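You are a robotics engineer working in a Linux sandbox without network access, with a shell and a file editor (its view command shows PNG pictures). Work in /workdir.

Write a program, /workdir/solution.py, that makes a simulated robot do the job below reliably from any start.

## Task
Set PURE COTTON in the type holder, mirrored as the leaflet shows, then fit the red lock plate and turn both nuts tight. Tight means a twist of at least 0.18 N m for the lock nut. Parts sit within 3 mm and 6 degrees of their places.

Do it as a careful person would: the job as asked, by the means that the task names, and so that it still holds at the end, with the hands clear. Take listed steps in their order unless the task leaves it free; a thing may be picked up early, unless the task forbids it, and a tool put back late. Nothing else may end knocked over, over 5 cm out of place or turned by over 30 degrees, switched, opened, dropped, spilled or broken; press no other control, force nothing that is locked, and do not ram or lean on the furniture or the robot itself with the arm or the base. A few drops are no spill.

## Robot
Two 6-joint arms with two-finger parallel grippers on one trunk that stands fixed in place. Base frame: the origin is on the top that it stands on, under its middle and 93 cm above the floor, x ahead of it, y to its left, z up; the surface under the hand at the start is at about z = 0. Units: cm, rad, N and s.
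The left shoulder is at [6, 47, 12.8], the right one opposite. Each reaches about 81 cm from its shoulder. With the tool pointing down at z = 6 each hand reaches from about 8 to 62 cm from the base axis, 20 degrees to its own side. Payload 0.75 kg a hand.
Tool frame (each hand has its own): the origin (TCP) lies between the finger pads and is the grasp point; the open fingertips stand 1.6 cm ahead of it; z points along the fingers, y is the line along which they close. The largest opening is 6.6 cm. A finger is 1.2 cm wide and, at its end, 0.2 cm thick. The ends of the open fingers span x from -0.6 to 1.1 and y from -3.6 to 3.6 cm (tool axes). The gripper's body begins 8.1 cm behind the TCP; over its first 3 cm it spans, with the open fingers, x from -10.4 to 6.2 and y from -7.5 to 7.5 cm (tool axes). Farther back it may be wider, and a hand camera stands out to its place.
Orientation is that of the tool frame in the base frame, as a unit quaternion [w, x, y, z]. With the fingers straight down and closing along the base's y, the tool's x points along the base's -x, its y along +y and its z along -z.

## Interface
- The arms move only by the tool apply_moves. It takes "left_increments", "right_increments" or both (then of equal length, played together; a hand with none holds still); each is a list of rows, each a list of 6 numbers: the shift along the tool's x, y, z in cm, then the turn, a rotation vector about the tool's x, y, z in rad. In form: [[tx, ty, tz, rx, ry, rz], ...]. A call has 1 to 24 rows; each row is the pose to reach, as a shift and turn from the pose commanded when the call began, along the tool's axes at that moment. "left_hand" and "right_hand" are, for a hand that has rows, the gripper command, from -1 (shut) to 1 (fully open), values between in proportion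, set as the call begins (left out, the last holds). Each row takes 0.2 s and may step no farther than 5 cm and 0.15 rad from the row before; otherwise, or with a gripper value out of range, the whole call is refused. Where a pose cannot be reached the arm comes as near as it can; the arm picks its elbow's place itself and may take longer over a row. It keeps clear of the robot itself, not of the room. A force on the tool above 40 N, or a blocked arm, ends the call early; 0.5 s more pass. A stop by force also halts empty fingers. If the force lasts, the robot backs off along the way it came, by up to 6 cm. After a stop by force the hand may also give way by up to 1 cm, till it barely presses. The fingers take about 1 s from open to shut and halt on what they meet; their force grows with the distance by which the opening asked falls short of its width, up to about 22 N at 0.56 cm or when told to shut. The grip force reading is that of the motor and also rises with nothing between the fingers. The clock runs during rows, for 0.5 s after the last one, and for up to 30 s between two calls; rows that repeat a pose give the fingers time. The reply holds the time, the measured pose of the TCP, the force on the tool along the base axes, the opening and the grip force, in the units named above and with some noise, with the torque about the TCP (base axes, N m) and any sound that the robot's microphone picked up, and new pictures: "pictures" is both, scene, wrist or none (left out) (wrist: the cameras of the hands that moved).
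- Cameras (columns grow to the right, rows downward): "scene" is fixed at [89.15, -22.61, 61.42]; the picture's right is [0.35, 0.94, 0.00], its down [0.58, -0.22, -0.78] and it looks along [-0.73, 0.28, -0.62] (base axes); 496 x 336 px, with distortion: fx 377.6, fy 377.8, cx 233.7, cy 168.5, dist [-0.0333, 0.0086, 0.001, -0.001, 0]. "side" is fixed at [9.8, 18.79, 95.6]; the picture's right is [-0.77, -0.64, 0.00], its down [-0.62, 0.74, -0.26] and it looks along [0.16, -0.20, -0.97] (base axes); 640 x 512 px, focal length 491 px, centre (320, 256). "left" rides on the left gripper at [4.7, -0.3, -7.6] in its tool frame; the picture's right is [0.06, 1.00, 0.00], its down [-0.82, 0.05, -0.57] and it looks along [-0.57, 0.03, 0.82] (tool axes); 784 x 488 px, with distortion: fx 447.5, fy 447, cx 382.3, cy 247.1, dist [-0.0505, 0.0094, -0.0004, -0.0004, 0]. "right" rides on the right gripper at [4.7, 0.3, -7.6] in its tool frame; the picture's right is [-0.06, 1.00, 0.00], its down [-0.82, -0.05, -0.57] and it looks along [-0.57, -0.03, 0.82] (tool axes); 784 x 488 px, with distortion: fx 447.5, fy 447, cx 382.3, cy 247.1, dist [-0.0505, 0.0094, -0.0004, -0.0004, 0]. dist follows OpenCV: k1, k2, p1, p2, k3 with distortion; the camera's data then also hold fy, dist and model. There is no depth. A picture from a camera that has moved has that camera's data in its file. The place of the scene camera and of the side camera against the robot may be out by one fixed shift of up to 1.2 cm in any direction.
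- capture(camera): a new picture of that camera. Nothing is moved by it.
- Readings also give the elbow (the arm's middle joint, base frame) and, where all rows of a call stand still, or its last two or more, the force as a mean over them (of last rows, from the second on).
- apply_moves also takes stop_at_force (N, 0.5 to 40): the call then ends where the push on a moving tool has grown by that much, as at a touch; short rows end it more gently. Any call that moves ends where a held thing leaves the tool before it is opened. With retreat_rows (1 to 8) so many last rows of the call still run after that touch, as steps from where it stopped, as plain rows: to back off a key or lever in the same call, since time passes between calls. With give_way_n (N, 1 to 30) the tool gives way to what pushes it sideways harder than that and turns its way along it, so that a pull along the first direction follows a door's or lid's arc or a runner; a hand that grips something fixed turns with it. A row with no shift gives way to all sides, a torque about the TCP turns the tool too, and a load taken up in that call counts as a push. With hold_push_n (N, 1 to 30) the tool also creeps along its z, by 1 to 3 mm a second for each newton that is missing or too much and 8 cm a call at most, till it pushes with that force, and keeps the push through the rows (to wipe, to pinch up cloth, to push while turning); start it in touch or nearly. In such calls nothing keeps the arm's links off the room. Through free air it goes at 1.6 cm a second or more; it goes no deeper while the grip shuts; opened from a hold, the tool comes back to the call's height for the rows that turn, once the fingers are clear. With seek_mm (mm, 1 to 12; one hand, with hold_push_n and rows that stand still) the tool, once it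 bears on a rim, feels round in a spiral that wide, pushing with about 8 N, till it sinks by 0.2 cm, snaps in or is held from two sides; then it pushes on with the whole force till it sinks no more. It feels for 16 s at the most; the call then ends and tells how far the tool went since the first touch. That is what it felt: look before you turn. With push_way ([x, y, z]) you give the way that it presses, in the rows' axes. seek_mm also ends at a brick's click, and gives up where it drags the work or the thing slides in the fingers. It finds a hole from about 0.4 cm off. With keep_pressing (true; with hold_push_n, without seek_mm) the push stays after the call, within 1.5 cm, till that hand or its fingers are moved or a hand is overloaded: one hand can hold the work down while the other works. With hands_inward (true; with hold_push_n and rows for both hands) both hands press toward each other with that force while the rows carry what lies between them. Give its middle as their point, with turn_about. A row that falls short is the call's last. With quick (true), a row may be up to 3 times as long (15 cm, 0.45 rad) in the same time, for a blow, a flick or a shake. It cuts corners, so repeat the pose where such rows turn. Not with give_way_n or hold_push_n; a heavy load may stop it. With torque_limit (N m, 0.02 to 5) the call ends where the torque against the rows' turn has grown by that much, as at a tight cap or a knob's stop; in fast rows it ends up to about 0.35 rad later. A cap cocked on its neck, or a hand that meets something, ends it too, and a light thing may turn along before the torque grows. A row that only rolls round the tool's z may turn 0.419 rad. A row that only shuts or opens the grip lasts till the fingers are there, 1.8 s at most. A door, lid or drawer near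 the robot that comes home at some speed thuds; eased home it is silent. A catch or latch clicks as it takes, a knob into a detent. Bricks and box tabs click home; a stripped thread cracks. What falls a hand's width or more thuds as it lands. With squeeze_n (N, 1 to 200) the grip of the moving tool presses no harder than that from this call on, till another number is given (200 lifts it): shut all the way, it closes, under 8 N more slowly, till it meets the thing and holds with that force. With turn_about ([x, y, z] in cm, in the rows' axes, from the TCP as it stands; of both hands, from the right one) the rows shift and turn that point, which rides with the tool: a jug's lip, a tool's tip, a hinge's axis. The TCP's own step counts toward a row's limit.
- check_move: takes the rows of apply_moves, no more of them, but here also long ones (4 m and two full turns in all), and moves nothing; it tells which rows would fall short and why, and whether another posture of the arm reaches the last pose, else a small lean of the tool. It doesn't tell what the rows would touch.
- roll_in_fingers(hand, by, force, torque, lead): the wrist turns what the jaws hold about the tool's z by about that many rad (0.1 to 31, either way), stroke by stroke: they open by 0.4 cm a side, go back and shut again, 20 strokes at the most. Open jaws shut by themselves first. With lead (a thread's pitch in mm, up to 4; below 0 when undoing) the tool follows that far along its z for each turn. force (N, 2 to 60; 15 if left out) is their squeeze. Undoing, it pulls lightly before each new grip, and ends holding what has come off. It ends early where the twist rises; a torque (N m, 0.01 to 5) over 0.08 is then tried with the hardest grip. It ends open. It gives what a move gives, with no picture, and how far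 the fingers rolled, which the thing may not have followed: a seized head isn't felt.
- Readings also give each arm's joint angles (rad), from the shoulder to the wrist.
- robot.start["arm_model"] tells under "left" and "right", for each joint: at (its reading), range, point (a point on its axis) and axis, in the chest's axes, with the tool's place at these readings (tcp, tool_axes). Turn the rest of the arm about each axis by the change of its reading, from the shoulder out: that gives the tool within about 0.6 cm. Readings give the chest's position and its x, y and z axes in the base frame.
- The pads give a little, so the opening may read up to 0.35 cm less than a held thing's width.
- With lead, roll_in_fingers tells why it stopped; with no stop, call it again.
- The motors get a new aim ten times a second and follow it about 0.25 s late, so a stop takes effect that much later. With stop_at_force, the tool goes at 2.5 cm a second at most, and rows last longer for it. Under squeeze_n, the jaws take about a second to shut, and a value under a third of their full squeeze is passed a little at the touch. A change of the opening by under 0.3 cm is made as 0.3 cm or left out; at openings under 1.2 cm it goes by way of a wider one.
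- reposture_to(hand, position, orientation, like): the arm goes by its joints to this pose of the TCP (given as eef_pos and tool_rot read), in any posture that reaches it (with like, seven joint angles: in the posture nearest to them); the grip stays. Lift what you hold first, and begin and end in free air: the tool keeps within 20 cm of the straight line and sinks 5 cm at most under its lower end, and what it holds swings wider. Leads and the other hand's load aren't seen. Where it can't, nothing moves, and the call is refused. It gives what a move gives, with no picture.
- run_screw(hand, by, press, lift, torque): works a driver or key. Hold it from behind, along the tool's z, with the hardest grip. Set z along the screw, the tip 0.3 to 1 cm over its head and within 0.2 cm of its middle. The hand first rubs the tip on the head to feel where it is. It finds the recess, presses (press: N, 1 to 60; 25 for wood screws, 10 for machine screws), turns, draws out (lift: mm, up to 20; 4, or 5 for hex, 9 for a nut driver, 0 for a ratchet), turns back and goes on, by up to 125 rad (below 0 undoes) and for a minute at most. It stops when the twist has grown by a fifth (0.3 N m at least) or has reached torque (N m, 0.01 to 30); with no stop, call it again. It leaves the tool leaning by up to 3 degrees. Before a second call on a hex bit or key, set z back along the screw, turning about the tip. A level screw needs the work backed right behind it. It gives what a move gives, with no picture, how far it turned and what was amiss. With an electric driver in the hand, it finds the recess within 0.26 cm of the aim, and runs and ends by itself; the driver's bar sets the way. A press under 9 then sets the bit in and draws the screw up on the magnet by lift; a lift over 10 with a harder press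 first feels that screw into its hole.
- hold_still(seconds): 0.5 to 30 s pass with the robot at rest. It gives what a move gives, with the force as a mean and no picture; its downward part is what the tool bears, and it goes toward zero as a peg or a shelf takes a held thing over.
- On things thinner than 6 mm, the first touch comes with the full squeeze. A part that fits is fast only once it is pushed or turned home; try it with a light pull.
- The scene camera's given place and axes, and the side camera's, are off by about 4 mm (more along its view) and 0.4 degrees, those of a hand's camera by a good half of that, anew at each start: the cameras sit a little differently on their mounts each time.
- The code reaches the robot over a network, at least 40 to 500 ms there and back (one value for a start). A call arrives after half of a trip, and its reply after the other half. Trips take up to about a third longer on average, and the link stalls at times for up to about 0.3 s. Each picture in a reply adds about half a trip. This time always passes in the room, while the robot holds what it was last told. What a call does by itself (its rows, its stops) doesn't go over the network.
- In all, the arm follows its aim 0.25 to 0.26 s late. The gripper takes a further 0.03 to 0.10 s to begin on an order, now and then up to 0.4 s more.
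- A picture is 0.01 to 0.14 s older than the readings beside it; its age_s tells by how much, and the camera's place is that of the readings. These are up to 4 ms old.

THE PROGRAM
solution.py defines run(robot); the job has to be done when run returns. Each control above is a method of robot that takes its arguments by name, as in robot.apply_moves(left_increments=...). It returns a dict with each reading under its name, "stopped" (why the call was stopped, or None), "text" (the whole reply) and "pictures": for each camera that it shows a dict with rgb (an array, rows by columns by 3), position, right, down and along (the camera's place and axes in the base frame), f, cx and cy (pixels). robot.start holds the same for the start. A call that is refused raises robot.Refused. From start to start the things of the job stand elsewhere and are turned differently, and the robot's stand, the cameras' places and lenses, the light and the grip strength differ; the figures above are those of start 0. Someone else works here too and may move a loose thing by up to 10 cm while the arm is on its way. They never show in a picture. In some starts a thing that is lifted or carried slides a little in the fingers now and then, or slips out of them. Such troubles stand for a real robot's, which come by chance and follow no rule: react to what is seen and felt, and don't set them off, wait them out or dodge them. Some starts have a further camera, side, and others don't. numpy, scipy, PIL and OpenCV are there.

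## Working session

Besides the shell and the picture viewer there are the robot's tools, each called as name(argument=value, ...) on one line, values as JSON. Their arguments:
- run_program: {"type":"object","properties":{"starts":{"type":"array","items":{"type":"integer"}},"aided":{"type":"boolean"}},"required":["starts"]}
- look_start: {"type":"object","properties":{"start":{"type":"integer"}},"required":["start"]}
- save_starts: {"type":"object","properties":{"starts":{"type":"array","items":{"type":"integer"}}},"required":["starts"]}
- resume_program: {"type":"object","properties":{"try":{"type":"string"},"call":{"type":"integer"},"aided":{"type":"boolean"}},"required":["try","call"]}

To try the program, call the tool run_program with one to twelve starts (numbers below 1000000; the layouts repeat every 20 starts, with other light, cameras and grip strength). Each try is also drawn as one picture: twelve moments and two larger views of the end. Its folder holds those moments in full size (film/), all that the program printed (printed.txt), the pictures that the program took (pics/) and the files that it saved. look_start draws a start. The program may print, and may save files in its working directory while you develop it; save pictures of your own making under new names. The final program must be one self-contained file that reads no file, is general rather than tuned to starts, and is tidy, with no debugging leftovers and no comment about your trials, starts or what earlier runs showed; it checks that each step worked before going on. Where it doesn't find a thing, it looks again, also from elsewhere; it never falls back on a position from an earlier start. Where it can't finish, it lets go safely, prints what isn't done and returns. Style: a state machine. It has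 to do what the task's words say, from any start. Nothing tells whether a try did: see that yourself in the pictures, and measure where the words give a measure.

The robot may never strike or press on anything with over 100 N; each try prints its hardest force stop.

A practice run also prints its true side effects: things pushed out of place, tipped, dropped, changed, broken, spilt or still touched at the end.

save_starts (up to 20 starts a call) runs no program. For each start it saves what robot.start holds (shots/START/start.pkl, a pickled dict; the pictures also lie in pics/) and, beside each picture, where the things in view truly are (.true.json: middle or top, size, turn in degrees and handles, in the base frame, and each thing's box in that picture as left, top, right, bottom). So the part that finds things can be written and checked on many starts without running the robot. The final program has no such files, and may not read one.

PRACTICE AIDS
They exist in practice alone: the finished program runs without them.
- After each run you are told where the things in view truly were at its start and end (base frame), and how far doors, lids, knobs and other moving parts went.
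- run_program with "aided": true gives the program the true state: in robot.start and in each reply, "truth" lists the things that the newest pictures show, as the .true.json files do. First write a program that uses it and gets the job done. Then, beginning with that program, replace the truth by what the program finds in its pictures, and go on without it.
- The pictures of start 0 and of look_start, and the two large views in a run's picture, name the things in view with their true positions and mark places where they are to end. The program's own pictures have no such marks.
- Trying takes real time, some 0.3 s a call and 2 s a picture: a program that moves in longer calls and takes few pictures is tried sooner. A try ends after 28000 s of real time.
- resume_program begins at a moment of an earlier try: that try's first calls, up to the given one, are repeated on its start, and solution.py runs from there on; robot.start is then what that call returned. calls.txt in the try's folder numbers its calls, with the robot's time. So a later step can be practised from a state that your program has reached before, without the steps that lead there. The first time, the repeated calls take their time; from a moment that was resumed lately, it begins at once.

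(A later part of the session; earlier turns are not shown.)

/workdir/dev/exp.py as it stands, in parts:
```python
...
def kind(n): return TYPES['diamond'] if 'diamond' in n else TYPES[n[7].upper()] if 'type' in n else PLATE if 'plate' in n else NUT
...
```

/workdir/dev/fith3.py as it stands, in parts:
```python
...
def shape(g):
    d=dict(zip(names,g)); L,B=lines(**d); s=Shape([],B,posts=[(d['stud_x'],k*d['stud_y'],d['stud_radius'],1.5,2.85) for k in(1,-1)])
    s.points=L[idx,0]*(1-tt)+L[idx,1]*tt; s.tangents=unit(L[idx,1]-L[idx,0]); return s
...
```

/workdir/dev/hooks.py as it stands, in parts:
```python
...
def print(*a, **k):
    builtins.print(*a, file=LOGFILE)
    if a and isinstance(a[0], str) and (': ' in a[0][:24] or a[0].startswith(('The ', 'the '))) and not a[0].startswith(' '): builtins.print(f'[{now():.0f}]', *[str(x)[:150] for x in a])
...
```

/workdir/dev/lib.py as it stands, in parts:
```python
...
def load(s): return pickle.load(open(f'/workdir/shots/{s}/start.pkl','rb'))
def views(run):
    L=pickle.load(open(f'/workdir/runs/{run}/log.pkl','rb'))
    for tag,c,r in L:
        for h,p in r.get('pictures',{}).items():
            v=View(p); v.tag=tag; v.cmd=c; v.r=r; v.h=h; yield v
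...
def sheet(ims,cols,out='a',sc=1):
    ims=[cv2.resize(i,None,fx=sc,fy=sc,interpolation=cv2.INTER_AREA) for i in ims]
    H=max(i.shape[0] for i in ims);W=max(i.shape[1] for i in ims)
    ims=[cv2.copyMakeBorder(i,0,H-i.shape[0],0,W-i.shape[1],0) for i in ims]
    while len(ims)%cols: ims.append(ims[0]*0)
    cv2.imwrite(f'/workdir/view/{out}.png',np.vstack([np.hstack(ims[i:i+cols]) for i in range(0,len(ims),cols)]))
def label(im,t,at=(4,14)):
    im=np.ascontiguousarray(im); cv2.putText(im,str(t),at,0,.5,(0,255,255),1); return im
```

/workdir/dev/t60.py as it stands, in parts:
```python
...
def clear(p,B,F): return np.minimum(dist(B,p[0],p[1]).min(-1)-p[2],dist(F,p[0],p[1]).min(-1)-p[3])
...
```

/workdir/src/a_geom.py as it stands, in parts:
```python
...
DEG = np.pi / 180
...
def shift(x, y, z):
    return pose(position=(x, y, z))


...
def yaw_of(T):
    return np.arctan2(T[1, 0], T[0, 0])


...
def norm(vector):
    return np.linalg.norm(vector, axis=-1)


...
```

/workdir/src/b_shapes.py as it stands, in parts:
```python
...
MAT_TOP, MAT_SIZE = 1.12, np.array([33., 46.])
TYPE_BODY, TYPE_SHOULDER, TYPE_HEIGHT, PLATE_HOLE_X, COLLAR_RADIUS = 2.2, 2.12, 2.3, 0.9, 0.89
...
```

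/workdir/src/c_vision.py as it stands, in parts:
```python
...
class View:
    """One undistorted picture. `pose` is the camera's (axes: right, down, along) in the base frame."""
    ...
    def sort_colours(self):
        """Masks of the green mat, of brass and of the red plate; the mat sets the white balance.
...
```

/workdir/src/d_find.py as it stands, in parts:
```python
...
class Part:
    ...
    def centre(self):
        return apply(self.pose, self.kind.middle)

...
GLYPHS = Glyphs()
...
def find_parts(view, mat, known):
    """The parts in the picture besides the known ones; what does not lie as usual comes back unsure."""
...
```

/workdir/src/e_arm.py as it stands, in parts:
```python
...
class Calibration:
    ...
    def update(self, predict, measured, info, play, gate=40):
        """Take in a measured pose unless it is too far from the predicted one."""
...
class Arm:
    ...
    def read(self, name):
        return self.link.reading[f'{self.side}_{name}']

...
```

run_program(starts=[120,121,122,125,126,127,129,131], aided=true)

```text
start 120: the program ran to its end; ended at 2673 s after 1222 calls; force stops 0; side effects: none; picture: runs/050_start120/film.png
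truly, at the start (base frame, cm): type holder middle [26.1, -6.6, 2.7], turned 83.0 degrees; diamond type middle [20.3, 20.9, 1.1], turned 166.0 degrees; letter e type middle [36.6, -12.0, 2.3], turned -56.0 degrees; letter r type middle [51.8, 9.3, 1.1], turned 84.0 degrees; letter u type middle [35.3, -7.8, 2.3], turned 149.0 degrees; letter p type middle [43.5, 14.7, 2.3], turned -13.0 degrees; diamond type middle [34.8, 2.5, 2.3], turned 118.0 degrees; letter n type middle [34.4, 7.8, 2.3], turned -156.0 degrees; letter o type middle [21.1, 13.5, 2.3], turned 174.0 degrees; letter t type middle [46.6, -23.5, 2.3], turned 113.0 degrees; letter t type middle [27.5, 14.6, 2.3], turned 131.0 degrees; letter o type middle [38.7, -25.2, 2.3], turned 28.0 degrees; letter c type middle [17.5, -0.8, 2.3], turned 150.0 degrees; lock plate middle [46.0, 1.1, 1.6], turned 17.0 degrees; lock nut middle [45.2, -8.9, 1.8], turned -105.0 degrees; lock nut middle [32.2, -23.1, 1.8], turned 40.0 degrees
truly, at the end (base frame, cm): type holder middle [26.1, -6.7, 2.7], turned 83.0 degrees; diamond type middle [24.1, -4.1, 3.3], turned 83.0 degrees; letter e type middle [23.2, -11.4, 3.3], turned 83.0 degrees; letter r type middle [23.4, -9.7, 3.3], turned 83.0 degrees; letter u type middle [23.7, -7.8, 3.3], turned 83.0 degrees; letter p type middle [23.9, -6.0, 3.3], turned 83.0 degrees; diamond type middle [23.0, -13.2, 3.3], turned 83.0 degrees; letter n type middle [27.4, -13.9, 3.3], turned -97.0 degrees; letter o type middle [28.4, -6.5, 3.3], turned -97.0 degrees; letter t type middle [27.9, -10.1, 3.3], turned 83.0 degrees; letter t type middle [28.1, -8.4, 3.3], turned 83.0 degrees; letter o type middle [27.6, -11.9, 3.3], turned 83.0 degrees; letter c type middle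 [28.6, -4.6, 3.3], turned 83.0 degrees; lock plate middle [24.6, -5.5, 4.9], turned 83.0 degrees; lock nut middle [45.2, -8.9, 1.8], turned -105.0 degrees; lock nut middle [32.2, -23.1, 1.8], turned 40.0 degrees
[164] set_part: the N slipped out of the left hand
[1675] set_part: the N slipped out of the right hand
[2094] set_part: the lock plate slipped out of the left hand
[2236] set_part: the lock plate slipped out of the left hand
[2254] check_holder: the holder is not where it was
[2673] Not done: the lock plate is not in its place; the lock nut is not in its place; the lock nut is not in its place.

start 121: the program ran to its end; ended at 1737 s after 875 calls; force stops 0; side effects: none; picture: runs/050_start121/film.png
truly, at the start (base frame, cm): type holder middle [34.0, 0.6, 2.7], turned -90.0 degrees; diamond type middle [46.0, 18.9, 2.3], turned -52.0 degrees; letter e type middle [43.3, -9.3, 2.3], turned -107.0 degrees; letter r type middle [18.5, 4.8, 0.9], turned -109.0 degrees; letter u type middle [49.9, -18.8, 2.3], turned -112.0 degrees; letter p type middle [23.4, 1.7, 2.3], turned 53.0 degrees; diamond type middle [44.0, 13.6, 2.3], turned 39.0 degrees; letter n type middle [51.5, 9.1, 2.3], turned 13.0 degrees; letter o type middle [49.5, -8.1, 2.3], turned -76.0 degrees; letter t type middle [53.6, -2.9, 2.3], turned 85.0 degrees; letter t type middle [35.7, 14.5, 2.3], turned 171.0 degrees; letter o type middle [23.4, -16.4, 2.3], turned 175.0 degrees; letter c type middle [23.3, 13.4, 2.3], turned -160.0 degrees; lock plate middle [44.5, 1.7, 1.6], turned 90.0 degrees; lock nut middle [34.3, -20.7, 1.8], turned 2.0 degrees; lock nut middle [23.8, -6.4, 1.8], turned -126.0 degrees
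truly, at the end (base frame, cm): type holder middle [33.9, 0.8, 2.7], turned -91.0 degrees; diamond type middle [36.1, -1.6, 3.3], turned 89.0 degrees; letter e type middle [36.2, 5.7, 3.3], turned -91.0 degrees; letter r type middle [36.2, 4.0, 3.3], turned -91.0 degrees; letter u type middle [36.2, 2.2, 3.3], turned -91.0 degrees; letter p type middle [36.1, 0.3, 3.3], turned -91.0 degrees; diamond type middle [36.3, 7.6, 3.3], turned 89.0 degrees; letter n type middle [31.8, 7.8, 3.3], turned 89.0 degrees; letter o type middle [31.7, 5.8, 3.3], turned -91.0 degrees; letter t type middle [31.7, 2.2, 3.3], turned -91.0 degrees; letter t type middle [31.7, 3.9, 3.3], turned -91.0 degrees; letter o type middle [31.6, 0.4, 3.3], turned 89.0 degrees; letter c type middle [31.6, -1.6, 3.3], turned -91.0 degrees; lock plate middle [33.7, -5.4, 2.5], turned -92.0 degrees; lock nut middle [30.9, -6.3, 3.6], turned 24.0 degrees; lock nut middle [36.5, -6.5, 3.6], turned -135.0 degrees
[542] set_part: the U slipped out of the right hand
[746] set_part: the U slipped out of the right hand
[1196] set_part: the lock plate slipped out of the right hand
[1737] The type is set, the plate is fitted and both nuts are tight.

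start 122: the program ran to its end; ended at 2199 s after 922 calls; force stops 0; side effects: none; picture: runs/050_start122/film.png
truly, at the start (base frame, cm): type holder middle [21.8, 0.4, 2.7], turned 98.0 degrees; diamond type middle [38.2, -7.9, 2.3], turned -51.0 degrees; letter e type middle [31.1, -14.8, 2.3], turned 51.0 degrees; letter r type middle [41.2, -2.2, 2.3], turned 49.0 degrees; letter u type middle [24.7, -13.8, 2.3], turned -61.0 degrees; letter p type middle [49.2, -3.9, 2.3], turned 126.0 degrees; diamond type middle [48.5, -17.4, 2.3], turned -128.0 degrees; letter n type middle [45.5, 0.2, 2.3], turned 80.0 degrees; letter o type middle [46.9, 15.2, 2.3], turned 38.0 degrees; letter t type middle [52.1, -9.2, 2.3], turned 162.0 degrees; letter t type middle [34.1, -7.8, 2.3], turned -54.0 degrees; letter o type middle [22.0, -18.1, 2.3], turned 58.0 degrees; letter c type middle [30.7, 18.2, 2.3], turned -70.0 degrees; lock plate middle [36.1, 6.5, 1.6], turned -94.0 degrees; lock nut middle [39.8, 19.2, 1.8], turned 119.0 degrees; lock nut middle [49.4, 21.2, 1.8], turned 128.0 degrees
truly, at the end (base frame, cm): type holder middle [25.1, -1.5, 2.7], turned 81.0 degrees; diamond type middle [21.8, -8.0, 3.3], turned -99.0 degrees; letter e type middle [22.0, -6.1, 3.3], turned 81.0 degrees; letter r type middle [22.3, -4.5, 3.3], turned 81.0 degrees; letter u type middle [22.6, -2.6, 3.3], turned 81.0 degrees; letter p type middle [22.9, -0.8, 3.3], turned 81.0 degrees; diamond type middle [23.2, 1.1, 3.3], turned -99.0 degrees; letter n type middle [26.2, -8.8, 3.3], turned 81.0 degrees; letter o type middle [27.3, -1.5, 3.3], turned 81.0 degrees; letter t type middle [27.0, -3.3, 3.3], turned 81.0 degrees; letter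 t type middle [26.8, -5.0, 3.3], turned 81.0 degrees; letter o type middle [26.5, -6.8, 3.3], turned 81.0 degrees; letter c type middle [27.7, 0.5, 3.3], turned 81.0 degrees; lock plate middle [26.1, 4.4, 3.8], turned 81.0 degrees; lock nut middle [39.8, 19.2, 1.8], turned 119.0 degrees; lock nut middle [49.4, 21.2, 1.8], turned 128.0 degrees
[164] pick: the part was not gripped
[198] set_part: the diamond slipped out of the left hand
[450] set_part: the E slipped out of the right hand
[1209] set_part: the lock plate slipped out of the left hand
[1766] check_holder: the holder is not where it was
[1918] set_part: the lock plate slipped out of the left hand
[2048] set_part: the lock plate slipped out of the left hand
[2199] Not done: the lock plate is not in its place; the lock nut is not in its place; the lock nut is not in its place.

start 125: the program ran to its end; ended at 1562 s after 777 calls; force stops 0; side effects: none; picture: runs/050_start125/film.png
truly, at the start (base frame, cm): type holder middle [29.0, -4.4, 2.7], turned -90.0 degrees; diamond type middle [42.3, 17.7, 2.3], turned -155.0 degrees; letter e type middle [48.5, -11.3, 2.3], turned 129.0 degrees; letter r type middle [31.7, 9.6, 2.3], turned -21.0 degrees; letter u type middle [25.8, -21.8, 2.3], turned -22.0 degrees; letter p type middle [47.7, 10.0, 2.3], turned 25.0 degrees; diamond type middle [38.3, -13.4, 2.3], turned 162.0 degrees; letter n type middle [16.5, -24.9, 2.3], turned -161.0 degrees; letter o type middle [13.9, 5.6, 1.0], turned 149.0 degrees; letter t type middle [18.1, -15.6, 2.3], turned -175.0 degrees; letter t type middle [18.4, 0.0, 2.3], turned -38.0 degrees; letter o type middle [22.8, 13.7, 2.3], turned -78.0 degrees; letter c type middle [41.1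, 11.4, 2.3], turned 107.0 degrees; lock plate middle [40.1, 1.4, 1.6], turned -95.0 degrees; lock nut middle [32.4, 14.1, 1.8], turned 43.0 degrees; lock nut middle [47.3, -2.7, 1.8], turned 178.0 degrees
truly, at the end (base frame, cm): type holder middle [28.8, -4.5, 2.7], turned -92.0 degrees; diamond type middle [30.9, -6.8, 3.3], turned -92.0 degrees; letter e type middle [31.3, 0.5, 3.3], turned -92.0 degrees; letter r type middle [31.2, -1.2, 3.3], turned -92.0 degrees; letter u type middle [31.1, -3.1, 3.3], turned -92.0 degrees; letter p type middle [31.0, -4.9, 3.3], turned -92.0 degrees; diamond type middle [31.3, 2.3, 3.3], turned 88.0 degrees; letter n type middle [26.8, 2.6, 3.3], turned -92.0 degrees; letter o type middle [26.5, -4.8, 3.3], turned 88.0 degrees; letter t type middle [26.6, -2.9, 3.3], turned -92.0 degrees; letter t type middle [26.6, -1.3, 3.3], turned -92.0 degrees; letter o type middle [26.7, 0.6, 3.3], turned -92.0 degrees; letter c type middle [26.4, -6.8, 3.3], turned -92.0 degrees; lock plate middle [28.5, -10.6, 2.5], turned -92.0 degrees; lock nut middle [25.7, -11.5, 3.6], turned 4.0 degrees; lock nut middle [31.3, -11.8, 3.6], turned 98.0 degrees
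[287] set_part: the T slipped out of the right hand
[848] set_part: the lock plate slipped out of the left hand
[976] set_part: the lock plate slipped out of the right hand
[1562] The type is set, the plate is fitted and both nuts are tight.

start 126: the program ran to its end; ended at 1858 s after 911 calls; force stops 0; side effects: none; picture: runs/050_start126/film.png
truly, at the start (base frame, cm): type holder middle [39.1, -6.1, 2.7], turned -96.0 degrees; diamond type middle [23.8, -0.7, 2.3], turned 30.0 degrees; letter e type middle [52.3, -16.7, 2.3], turned -24.0 degrees; letter r type middle [29.0, 19.2, 2.3], turned 39.0 degrees; letter u type middle [23.1, -21.8, 2.3], turned -14.0 degrees; letter p type middle [55.9, -5.9, 0.9], turned 72.0 degrees; diamond type middle [47.7, -11.4, 2.3], turned 97.0 degrees; letter n type middle [18.3, -17.0, 1.1], turned -70.0 degrees; letter o type middle [42.3, 9.9, 2.3], turned -62.0 degrees; letter t type middle [30.6, -10.9, 2.3], turned -31.0 degrees; letter t type middle [33.4, 14.3, 2.3], turned 66.0 degrees; letter o type middle [49.1, -6.2, 2.3], turned 123.0 degrees; letter c type middle [26.1, 5.8, 2.3], turned 113.0 degrees; lock plate middle [50.9, 10.3, 1.6], turned 177.0 degrees; lock nut middle [43.9, 20.6, 1.8], turned 98.0 degrees; lock nut middle [48.6, 19.3, 1.8], turned -154.0 degrees
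truly, at the end (base frame, cm): type holder middle [39.1, -6.0, 2.7], turned -96.0 degrees; diamond type middle [42.1, 0.6, 3.3], turned 84.0 degrees; letter e type middle [41.9, -1.2, 3.3], turned -96.0 degrees; letter r type middle [41.7, -2.9, 3.3], turned -96.0 degrees; letter u type middle [41.5, -4.8, 3.3], turned -96.0 degrees; letter p type middle [37.0, -4.4, 3.3], turned -96.0 degrees; diamond type middle [47.7, -11.4, 2.3], turned 97.0 degrees; letter n type middle [37.6, 1.1, 3.3], turned -96.0 degrees; letter o type middle [36.8, -6.2, 3.3], turned -96.0 degrees; letter t type middle [37.2, -2.7, 3.3], turned -96.0 degrees; letter t type middle [33.4, 14.3, 2.3], turned 66.0 degrees; letter o type middle [37.4, -0.8, 3.3], turned 84.0 degrees; letter c type middle [36.6, -8.2, 3.3], turned -96.0 degrees; lock plate middle [50.9, 10.3, 1.6], turned 177.0 degrees; lock nut middle [43.9, 20.6, 1.8], turned 98.0 degrees; lock nut middle [48.6, 19.3, 1.8], turned -154.0 degrees
[155] pick: the E slipped out of the right hand
[1858] Not done: the P is not in its place; the diamond is not in its place; the lock plate is not in its place; the lock nut is not in its place; the lock n

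start 127: the program ran to its end; ended at 1655 s after 756 calls; force stops 0; side effects: none; picture: runs/050_start127/film.png
truly, at the start (base frame, cm): type holder middle [29.0, -4.4, 2.7], turned -90.0 degrees; diamond type middle [18.1, 0.7, 2.3], turned 166.0 degrees; letter e type middle [30.3, -30.0, 0.8], turned -83.0 degrees; letter r type middle [13.6, 17.1, 0.9], turned 83.0 degrees; letter u type middle [41.0, -19.4, 2.3], turned 55.0 degrees; letter p type middle [19.9, 16.3, 2.3], turned 117.0 degrees; diamond type middle [35.0, -16.7, 2.3], turned 113.0 degrees; letter n type middle [20.6, -15.7, 2.3], turned -108.0 degrees; letter o type middle [40.2, -13.9, 2.3], turned 57.0 degrees; letter t type middle [39.9, -27.3, 2.3], turned 23.0 degrees; letter t type middle [47.9, 12.3, 2.3], turned 34.0 degrees; letter o type middle [18.8, 11.2, 2.3], turned 68.0 degrees; letter c type middle [39.3, 15.1, 2.3], turned -36.0 degrees; lock plate middle [27.8, 12.2, 1.6], turned -175.0 degrees; lock nut middle [37.6, -7.8, 1.8], turned -172.0 degrees; lock nut middle [47.2, -3.4, 1.8], turned -30.0 degrees
truly, at the end (base frame, cm): type holder middle [28.9, -4.1, 2.7], turned -90.0 degrees; diamond type middle [31.1, 2.7, 3.3], turned -90.0 degrees; letter e type middle [31.2, 0.9, 3.3], turned -90.0 degrees; letter r type middle [31.2, -0.8, 3.3], turned -90.0 degrees; letter u type middle [31.2, -2.7, 3.3], turned -90.0 degrees; letter p type middle [31.2, -4.5, 3.3], turned -90.0 degrees; diamond type middle [31.2, -6.5, 3.3], turned 90.0 degrees; letter n type middle [26.6, 2.8, 3.3], turned -90.0 degrees; letter o type middle [26.7, 0.8, 3.3], turned 90.0 degrees; letter t type middle [26.7, -1.0, 3.3], turned -90.0 degrees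; letter t type middle [26.7, -2.7, 3.3], turned -90.0 degrees; letter o type middle [26.7, -4.6, 3.3], turned 90.0 degrees; letter c type middle [26.7, -6.6, 3.3], turned -91.0 degrees; lock plate middle [29.3, -10.3, 4.7], turned 99.0 degrees; lock nut middle [37.6, -7.8, 1.8], turned -172.0 degrees; lock nut middle [47.2, -3.4, 1.8], turned -30.0 degrees
[834] set_part: the diamond slipped out of the right hand
[979] set_part: the lock plate slipped out of the right hand
[1118] set_part: the lock plate slipped out of the right hand
[1655] Not done: the lock plate is not in its place; the lock nut is not in its place; the lock nut is not in its place.

start 129: the program ran to its end; ended at 1301 s after 665 calls; force stops 0; side effects: none; picture: runs/050_start129/film.png
truly, at the start (base frame, cm): type holder middle [34.0, 0.6, 2.7], turned -90.0 degrees; diamond type middle [37.0, 19.2, 2.3], turned 178.0 degrees; letter e type middle [26.5, 1.7, 2.3], turned 134.0 degrees; letter r type middle [55.6, 12.1, 0.9], turned -103.0 degrees; letter u type middle [28.1, -15.7, 2.3], turned 75.0 degrees; letter p type middle [18.8, -9.3, 1.1], turned -90.0 degrees; diamond type middle [47.0, -21.3, 2.3], turned 7.0 degrees; letter n type middle [23.8, -6.0, 2.3], turned 65.0 degrees; letter o type middle [22.3, 1.1, 2.3], turned 172.0 degrees; letter t type middle [38.8, -21.8, 2.3], turned 72.0 degrees; letter t type middle [53.6, -0.3, 2.3], turned 15.0 degrees; letter o type middle [33.7, -21.8, 2.3], turned 10.0 degrees; letter c type middle [22.7, 20.4, 2.3], turned 116.0 degrees; lock plate middle [45.9, 3.0, 1.6], turned -107.0 degrees; lock nut middle [31.7, 14.3, 1.8], turned 8.0 degrees; lock nut middle [35.4, -16.1, 1.8], turned -97.0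 degrees
truly, at the end (base frame, cm): type holder middle [33.7, 0.5, 2.7], turned -91.0 degrees; diamond type middle [36.1, 7.3, 3.3], turned -91.0 degrees; letter e type middle [36.1, 5.4, 3.3], turned -91.0 degrees; letter r type middle [36.0, 3.7, 3.3], turned -91.0 degrees; letter u type middle [36.0, 1.9, 3.3], turned -91.0 degrees; letter p type middle [36.0, 0.0, 3.3], turned -91.0 degrees; diamond type middle [36.0, -1.9, 3.3], turned 89.0 degrees; letter n type middle [31.6, 7.4, 3.3], turned 89.0 degrees; letter o type middle [31.6, 5.5, 3.3], turned -91.0 degrees; letter t type middle [31.6, 3.6, 3.3], turned -91.0 degrees; letter t type middle [31.5, 1.9, 3.3], turned -91.0 degrees; letter o type middle [31.4, 0.1, 3.3], turned 89.0 degrees; letter c type middle [31.4, -1.9, 3.3], turned -91.0 degrees; lock plate middle [33.6, -5.7, 2.5], turned -91.0 degrees; lock nut middle [30.8, -6.7, 3.6], turned -57.0 degrees; lock nut middle [36.4, -6.8, 3.6], turned -91.0 degrees
[361] set_part: the O slipped out of the right hand
[934] set_part: the place of the lock nut is out of reach
[1301] The type is set, the plate is fitted and both nuts are tight.

start 131: the program ran to its end; ended at 2856 s after 1299 calls; force stops 0; side effects: none; picture: runs/050_start131/film.png
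truly, at the start (base frame, cm): type holder middle [27.4, -0.4, 2.7], turned -76.0 degrees; diamond type middle [52.1, 12.2, 2.3], turned 94.0 degrees; letter e type middle [53.6, -13.4, 2.3], turned -40.0 degrees; letter r type middle [45.8, 17.7, 2.3], turned 18.0 degrees; letter u type middle [32.8, -25.1, 1.1], turned -22.0 degrees; letter p type middle [40.1, -0.8, 2.3], turned -83.0 degrees; diamond type middle [39.5, -15.5, 2.3], turned -74.0 degrees; letter n type middle [41.5, -25.0, 1.0], turned -27.0 degrees; letter o type middle [37.4, -6.8, 2.3], turned 47.0 degrees; letter t type middle [34.8, -16.7, 2.3], turned -104.0 degrees; letter t type middle [46.6, 23.2, 2.3], turned 97.0 degrees; letter o type middle [28.4, -14.9, 2.3], turned 96.0 degrees; letter c type middle [50.0, 17.2, 2.3], turned -111.0 degrees; lock plate middle [47.5, 5.8, 1.6], turned 81.0 degrees; lock nut middle [40.3, 20.1, 1.8], turned 108.0 degrees; lock nut middle [22.3, 11.9, 1.8], turned -178.0 degrees
truly, at the end (base frame, cm): type holder middle [27.1, -0.2, 2.7], turned -78.0 degrees; diamond type middle [29.7, -2.0, 3.3], turned 101.0 degrees; letter e type middle [28.3, 5.1, 3.3], turned -78.0 degrees; letter r type middle [28.6, 3.4, 3.3], turned -78.0 degrees; letter u type middle [29.0, 1.6, 3.3], turned -78.0 degrees; letter p type middle [29.4, -0.2, 3.3], turned -78.0 degrees; diamond type middle [27.9, 6.9, 3.3], turned -78.0 degrees; letter n type middle [23.5, 6.1, 3.3], turned 102.0 degrees; letter o type middle [23.9, 4.2, 3.3], turned 102.0 degrees; letter t type middle [24.2, 2.3, 3.3], turned -78.0 degrees; letter t type middle [24.6, 0.7, 3.3], turned -78.0 degrees; letter o type middle [25.0, -1.1, 3.3], turned 102.0 degrees; letter c type middle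 [25.3, -3.1, 3.3], turned -78.0 degrees; lock plate middle [28.4, -6.3, 2.5], turned -78.0 degrees; lock nut middle [25.8, -7.9, 3.6], turned 50.0 degrees; lock nut middle [31.3, -6.7, 3.6], turned 105.0 degrees
[124] set_part: the diamond slipped out of the left hand
[1027] set_part: the lock plate slipped out of the right hand
[1157] set_part: the lock plate slipped out of the right hand
[1316] set_part: the lock nut slipped out of the right hand
[2856] The type is set, the plate is fitted and both nuts are tight.
```

```bash
cd /workdir; cat > dev/flow.sh <<'EOF'
#!/bin/sh
awk '/DROP/{print "\n" $0} /^(begin_survey|inspect|push|put_aside|recover|finish)/{printf "%s@%s ", $1, substr($2,3)} /identify/{printf "[%s %s] ", $2, $NF} /does not sit|^[a-z_]+: /{print "\n   >> " $0}' /workdir/runs/$1/log.txt | cut -c1-${2:-700}; echo
EOF
chmod +x dev/flow.sh; grep -nE "^inspect|identify|read_block|^   (left|right) |confirm|^put_aside|^release|slipped|DROP" runs/050_start126/log.txt | cut -c1-150 | head -90
```

```text
66:   left diamond@[23.83 -0.76  2.27]y29t0 -> place tooltilt 20 open 4.2 cost 2.7
69:      confirm diamond@[23.7  -0.85  2.31]y29t1
106:release t=128 cpu=11 left
112:   right E@[ 52.11 -17.62   2.25]y-25t0 -> place tooltilt 10 open 4.2 cost 7.2
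115:      confirm E@[ 52.22 -17.27   2.42]y-24t0
127:pick: the E slipped out of the right hand
170:inspect t=210 cpu=17 left
173:inspect t=217 cpu=18 left
176:inspect t=220 cpu=18 left
180:      identify 0.67 type@[56.06 -6.75  1.48]y77t21
181:      read_block type@[56.06 -6.75  1.48]y77t70 [2.16 2.16 2.05] [ 0.92 -0.2   0.35] False
183:      identify 0.91 type@[55.81 -6.62  1.39]y78t0
184:      read_block type@[55.81 -6.62  1.39]y78t90 [2.16 1.65 2.16] [ 0.98 -0.2   0.  ] True
186:   right type@[55.81 -6.62  1.39]y78t90 -> aside [26.78 -0.56  1.95] tilt 90 tooltilt 30 open 4.2 cost 25.3
189:      confirm type@[55.76 -6.44  1.14]y78t90
199:put_aside t=258 cpu=26 right
208:inspect t=270 cpu=26 right
212:      identify 0.83 type@[27.56  0.28  2.03]y58t3
213:      read_block type@[27.56  0.28  2.03]y58t90 [2.16 1.65 2.16] [-0.85  0.53  0.  ] False
215:      identify 0.83 type@[27.56  0.22  2.04]y59t2
216:      read_block type@[27.56  0.22  2.04]y59t90 [2.16 1.65 2.16] [ 0.85 -0.52 -0.  ] True
218:   right type@[27.56  0.22  2.04]y59t90 -> aside [27.18  0.44  1.4 ] tilt 20 tooltilt 30 open 4.2 cost 6.4
221:      confirm type@[27.49  0.23  2.09]y58t90
231:put_aside t=302 cpu=35 right
242:inspect t=317 cpu=35 right
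246:      identify 0.77 type@[ 57.05 -18.69   1.31]y68t2
247:      read_block type@[ 57.05 -18.69   1.31]y68t90 [2.16 2.16 1.85] [ 0.92 -0.38 -0.  ] False
249:      identify 0.86 type@[ 56.93 -18.6    1.39]y68t1
250:      read_block type@[ 56.93 -18.6    1.39]y158t180 [1.65 2.16 2.16] [ 0.  0. -1.] True
252:   right type@[ 56.93 -18.6    1.39]y158t180 -> aside [29.75 -3.43  2.63] tilt 110 tooltilt 30 open 3.3 cost 31.4
255:      confirm type@[ 56.91 -18.63   1.43]y158t180
265:put_aside t=351 cpu=44 right
274:inspect t=363 cpu=45 right
278:      identify 0.52 type@[29.05 -2.88  2.32]y-3t24
279:      read_block type@[29.05 -2.88  2.32]y-3t74 [2.05 2.16 2.16] [ 0.03 -0.96  0.27] True
281:      identify 0.82 type@[29.22 -2.74  2.01]y-3t1
282:      read_block E@[29.21 -2.74  2.11]y-60t90 [1.6 2.2 2.3] [-1.    0.04  0.  ] True
284:   right E@[29.21 -2.74  2.11]y-60t90 -> aside [29.39 -2.77  1.39] tilt 20 tooltilt 30 open 4.2 cost 12.2
287:      confirm E@[29.17 -2.79  1.92]y137t90
297:put_aside t=397 cpu=54 right
307:inspect t=410 cpu=55 right
312:   right E@[29.57 -2.76  2.29]y-3t0 -> place tooltilt 10 open 4.2 cost 2.1
315:      confirm E@[29.57 -2.85  2.41]y-3t0
348:release t=449 cpu=57 right
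354:   left R@[29.06 18.88  2.27]y38t0 -> place tooltilt 20 open 4.2 cost 7.5
357:      confirm R@[29.38 19.06  2.38]y38t0
391:release t=492 cpu=58 left
397:   right U@[ 22.67 -22.11   2.21]y-16t0 -> place tooltilt 0 open 4.2 cost 6.0
400:      confirm U@[ 22.98 -22.17   2.1 ]y-15t0
437:release t=535 cpu=60 right
442:inspect t=540 cpu=60 right
446:      identify 0.88 type@[ 18.2  -17.31   1.22]y19t1
447:      read_block type@[ 18.2  -17.31   1.22]y119t90 [2.16 1.85 2.16] [-0.95 -0.32 -0.  ] False
449:      identify 0.89 type@[ 18.19 -17.32   1.2 ]y19t0
450:      read_block N@[ 18.25 -17.51   1.1 ]y109t90 [1.9 2.2 2.3] [-0.95 -0.32 -0.  ] True
452:   right N@[ 18.25 -17.51   1.1 ]y109t90 -> aside [26.37 -4.39  1.5 ] tilt 20 tooltilt 30 open 3.9 cost 8.0
455:      confirm N@[ 18.2  -17.37   1.06]y109t90
465:put_aside t=575 cpu=69 right
474:inspect t=587 cpu=70 right
478:   right N@[26.4  -4.41  2.32]y68t0 -> place tooltilt 10 open 4.2 cost 2.4
481:      confirm N@[26.56 -4.44  2.39]y68t0
483:   right N@[26.56 -4.44  2.39]y68t0 -> place tooltilt 10 open 4.2 cost 1.4
486:      confirm N@[26.58 -4.33  2.34]y68t0
519:release t=621 cpu=72 right
525:   right O@[49.01 -6.7   2.3 ]y122t0 -> place tooltilt 10 open 4.2 cost 1.4
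528:      confirm O@[49.15 -6.59  2.41]y123t0
570:release t=665 cpu=74 right
576:   right T@[ 30.38 -11.37   2.32]y-32t0 -> place tooltilt 0 open 4.2 cost 0.8
579:      confirm T@[ 30.5  -11.2    2.28]y-32t1
613:release t=697 cpu=77 right
619:   right T@[26.71  0.79  2.29]y148t0 -> place tooltilt 0 open 4.2 cost 1.7
622:      confirm T@[26.88  0.68  2.35]y148t1
655:release t=732 cpu=79 right
661:   left O@[42.59  9.46  2.4 ]y118t0 -> place tooltilt 20 open 4.2 cost 7.7
664:      confirm O@[42.52  9.24  2.32]y117t0
699:release t=771 cpu=81 left
705:   left C@[26.36  5.37  2.34]y112t0 -> place tooltilt 20 open 4.2 cost 6.3
708:      confirm C@[26.27  5.68  2.36]y112t0
743:release t=809 cpu=84 left
748:inspect t=815 cpu=84 left
752:      identify 0.59 type@[ 27.37 -27.26   0.99]y-1t38
753:      read_block type@[ 27.37 -27.26   0.99]y-1t96 [2.16 1.65 2.16] [-0.1  -0.99 -0.11] False
755:      identify 0.62 type@[ 27.56 -27.55   1.19]y6t52
756:      read_block type@[ 27.56 -27.55   1.19]y6t87 [2.16 2.05 2.16] [ 0.03 -1.    0.05] False
758:      identify 0.60 type@[ 27.58 -27.51   1.19]y4t53
759:      read_block type@[ 27.58 -27.51   1.19]y4t88 [2.16 2.05 2.16] [ 0.02 -1.    0.03] False
761:      identify 0.54 type@[ 27.74 -27.59   0.99]y81t20
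762:      read_block type@[ 27.74 -27.59   0.99]y81t104 [2.16 2.05 2.16] [ 0.95 -0.21 -0.24] True
763:inspect t=855 cpu=105 right
767:inspect t=869 cpu=106 right
```

```bash
cd /workdir; sed -n '231,241p;619,660p' runs/050_start126/log.txt | grep -vE "nudge|steer" | cut -c1-150; cd dev; cat t84.py | head -30; grep -n "def loadviews" -A16 exp.py
```

```text
put_aside t=302 cpu=35 right
   look #57 right t=306
      load True vs plan [ 0.01  0.19 -0.04 -7.4  -0.19 -0.05] gap 2.11
   look #58 right t=317
   right T@[26.71  0.79  2.29]y148t0 -> place tooltilt 0 open 4.2 cost 1.7
   look #111 right t=708
      searched 0.77 n103 moved [-0.19  0.01  0.06  0.08 -0.57 -0.39]
      confirm T@[26.88  0.68  2.35]y148t1
go_down t=708 cpu=78 right
pick t=714 cpu=78 right
         shut gap 2.1 gf 33.3
set_part t=717 cpu=78 right
   look #112 right t=721
      load True vs plan [-0.09  0.    0.    0.01 -0.02 -0.13] gap 2.1
      holder 0.82 off [-0.02 -0.06  0.06 -0.26  0.14  0.29] at [39.08 -6.54] -96.4 true [39.1, -6.0] -96.0
   look #113 right t=724
      load True vs plan [-0.09  0.01 -0.01  0.06 -0.08 -0.12] gap 2.1
      holder 0.87 off [ 0.05  0.01 -0.   -0.25  0.01 -0.18] at [39.08 -6.59] -96.6 true [39.1, -6.0] -96.0
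slide_in t=724 cpu=79 right
   look #114 right t=732
      load True vs plan [-0.05 -0.01  0.06  0.05 -0.15 -0.3 ] gap 2.1
      holder 0.86 off [-0.09 -0.01  0.09 -0.36  0.07  0.27] at [39.07 -6.49] -96.3 true [39.1, -6.0] -96.0
      sink True height 0.11
release t=732 cpu=79 right
   look #115 right t=737
      holder 0.84 off [ 0.03  0.01  0.15  0.08  0.06 -0.39] at [39.08 -6.52] -96.7 true [39.1, -6.0] -96.0
      place T 0.68 n103 off [ 0.05 -0.01 -0.    0.02 -0.02  0.25]
approach t=737 cpu=80 right
from t83 import *
import types as _t
def holder_in(v,H,places):
    def bodies(): return [Body(HOLDER,H)]+[Body(p.kind.shape,H@p.spot,p.play) for p in places if p.filled]
    opts=[]
    for st in camera_guesses(v,bodies(),66,np.arange(-4,5)*2*DEG,8):
        B=bodies(); cam,info=fit(v,B,(10,7,5,3,2,2),(),np.diag([.6,.6,.6,.04,.04,.06])**2,st)
        opts.append((sum(b.score*b.count for b in B)/sum(b.count for b in B),cam,B))
    sc,cam,B=max(opts,key=lambda o:o[0]); return sc,v.pose@inv(cam)@H,cam,B
if __name__=='__main__':
    run=sys.argv[1]; H=flat_pose(float(sys.argv[2]),float(sys.argv[3]),MAT_TOP,float(sys.argv[4])*DEG); nfill=eval(sys.argv[5]); which=eval(sys.argv[6])
    places=list_places()
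    for k in nfill: places[k].filled=True
    sk=Skills.__new__(Skills); sk.bench=_t.SimpleNamespace(places=places); ims=[]
    for n in sys.argv[7:]:
        v=pic(run,n); sc,Hs,cam,B=holder_in(v,H,places); print(n,'holder %.2f'%sc,pose_to_twist(inv(H)@Hs)*[1,1,1,57,57,57])
        bs=[]
        for k in which:
            b,off=sk.see_place(v,Hs,places[k]); print('   ',places[k].kind.name,'%.2f'%b.score,b.count,off*[1,1,1,57,57,57]); bs.append(b)
        im=draw(v,cam,B); ims.append(draw(v,v.pose,bs,im,(255,255,0)))
    sheet(ims,2)
54:def loadviews(run):
55-    out=[]
56-    for d in pickle.load(open(f'/workdir/runs/{run}/views.pkl','rb')):
57-        v=View.__new__(View); v.__dict__.update(d); v.tone=np.sqrt(v.rgb.astype(np.float32)+12); v._strength=None; out.append(v)
58-    return out
59-def rect(v,T,xs,ys,axes=(0,1)):
60-    g=np.zeros((len(ys),len(xs),3)); g[...,axes[0]]=xs[None]; g[...,axes[1]]=ys[:,None]
61-    return v.sample(v.rgb,v.project(apply(T,g)))
62-def truth(s):
63-    import json
64-    return json.load(open(f'/workdir/shots/{s%20}/pics/000_scene.true.json'))['things']
65-def crop(v,c,r,sc): 
66-    c=np.round(c).astype(int); im=cv2.copyMakeBorder(v.rgb[:,:,::-1],r,r,r,r,0)[c[1]:c[1]+2*r,c[0]:c[0]+2*r]
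67-    return cv2.resize(im,None,fx=sc,fy=sc,interpolation=cv2.INTER_CUBIC)
68-def kind(n): return TYPES['diamond'] if 'diamond' in n else TYPES[n[7].upper()] if 'type' in n else PLATE if 'plate' in n else NUT
69-def grip_pose(flip,pitch,h): return shift(0,0,h+.53*abs(np.sin(pitch*DEG)))@pose(toolR(180*flip,pitch))@shift(*-TIP)
70-def st(a,tag,target=None,r=None):
```

```bash
cd /workdir/dev; cat > lv.py <<'EOF'
from lib import *
_C={}
def raw(run):
    if run not in _C: _C.clear(); _C[run]=pickle.load(open(f'/workdir/runs/{run}/views.pkl','rb'))
    return _C[run]
def view(run,n):
    d=raw(run)[n]; v=View.__new__(View); v.__dict__.update(d); v.rgb=cv2.imdecode(d['jpg'],1); v.size=np.array(v.rgb.shape[1::-1]); v.focal=np.array([v.K[0,0],v.K[1,1]])
    v.clear=np.unpackbits(d['clear'])[:v.rgb.shape[0]*v.rgb.shape[1]].reshape(v.rgb.shape[:2])>0
    v.tone=np.sqrt(v.rgb.astype(np.float32)+12); v._strength=None; v.sort_colours(); return v
EOF
python3 - <<'EOF'
from lv import *
run='050_start126'
ims=[]
for n in (58,111,115):
    v=view(run,n); im=v.rgb[:,:,::-1].copy(); ims.append(label(im,n))
    print(n,[(k,p[:2,3].round(1),s) for k,p,s in v.parts if norm(p[:2,3]-(26.8,.7))<2.5])
    c=np.array([26.9,.7,MAT_TOP+TYPE_HEIGHT])
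    print('   ',[(round(float(s),2),k.name,round(yaw_of(T)/DEG)) for s,k,T in GLYPHS.read(v,shift(*c),(1,1))])
    print('   ',[(p.kind.name,p.centre,round(p.distance,1)) for p in find_parts(v,v.mat,[]) if norm(p.centre[:2]-c[:2])<2.5])
for n in range(56,112):
    d=raw(run)[n]; print(n,[(k,s) for k,p,s in d['parts'] if norm(p[:2,3]-(26.8,.7))<2.5],end='; ')
sheet(ims,2)
EOF
```

```text
58 [('type', array([27.3,  0.5]), False)]
    [(0.69, 'T', 150)]
    [('T', array([26.68,  0.81,  2.31]), np.float64(13.4))]
111 [('T', array([26.7,  0.8]), True)]
    [(0.95, 'P', 150)]
    [('P', array([26.88,  0.68,  2.32]), np.float64(15.4))]
115 []
    []
    []
56 [('type', True)]; 57 []; 58 [('type', False)]; 59 [('T', True)]; 60 [('T', True)]; 61 [('T', True)]; 62 [('T', True)]; 63 [('T', True)]; 64 [('T', True)]; 65 [('T', True)]; 66 [('T', True)]; 67 [('T', True)]; 68 [('T', True)]; 69 [('T', True)]; 70 [('T', True)]; 71 [('T', True)]; 72 [('T', True)]; 73 [('T', True)]; 74 [('T', True)]; 75 [('T', True)]; 76 [('T', True)]; 77 [('T', True)]; 78 [('T', True)]; 79 [('T', True)]; 80 [('T', True)]; 81 [('T', True)]; 82 [('T', True)]; 83 [('T', True)]; 84 [('T', True)]; 85 [('T', True)]; 86 [('T', True)]; 87 [('T', True)]; 88 [('T', True)]; 89 [('T', True)]; 90 [('T', True)]; 91 [('T', True)]; 92 [('T', True)]; 93 [('T', True)]; 94 [('T', True)]; 95 [('T', True)]; 96 [('T', True)]; 97 [('T', True)]; 98 [('T', True)]; 99 [('T', True)]; 100 [('T', True)]; 101 [('T', True)]; 102 [('T', True)]; 103 [('T', True)]; 104 [('T', True)]; 105 [('T', True)]; 106 [('T', True)]; 107 [('T', True)]; 108 [('T', True)]; 109 [('T', True)]; 110 [('T', True)]; 111 [('T', True)]; 
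```

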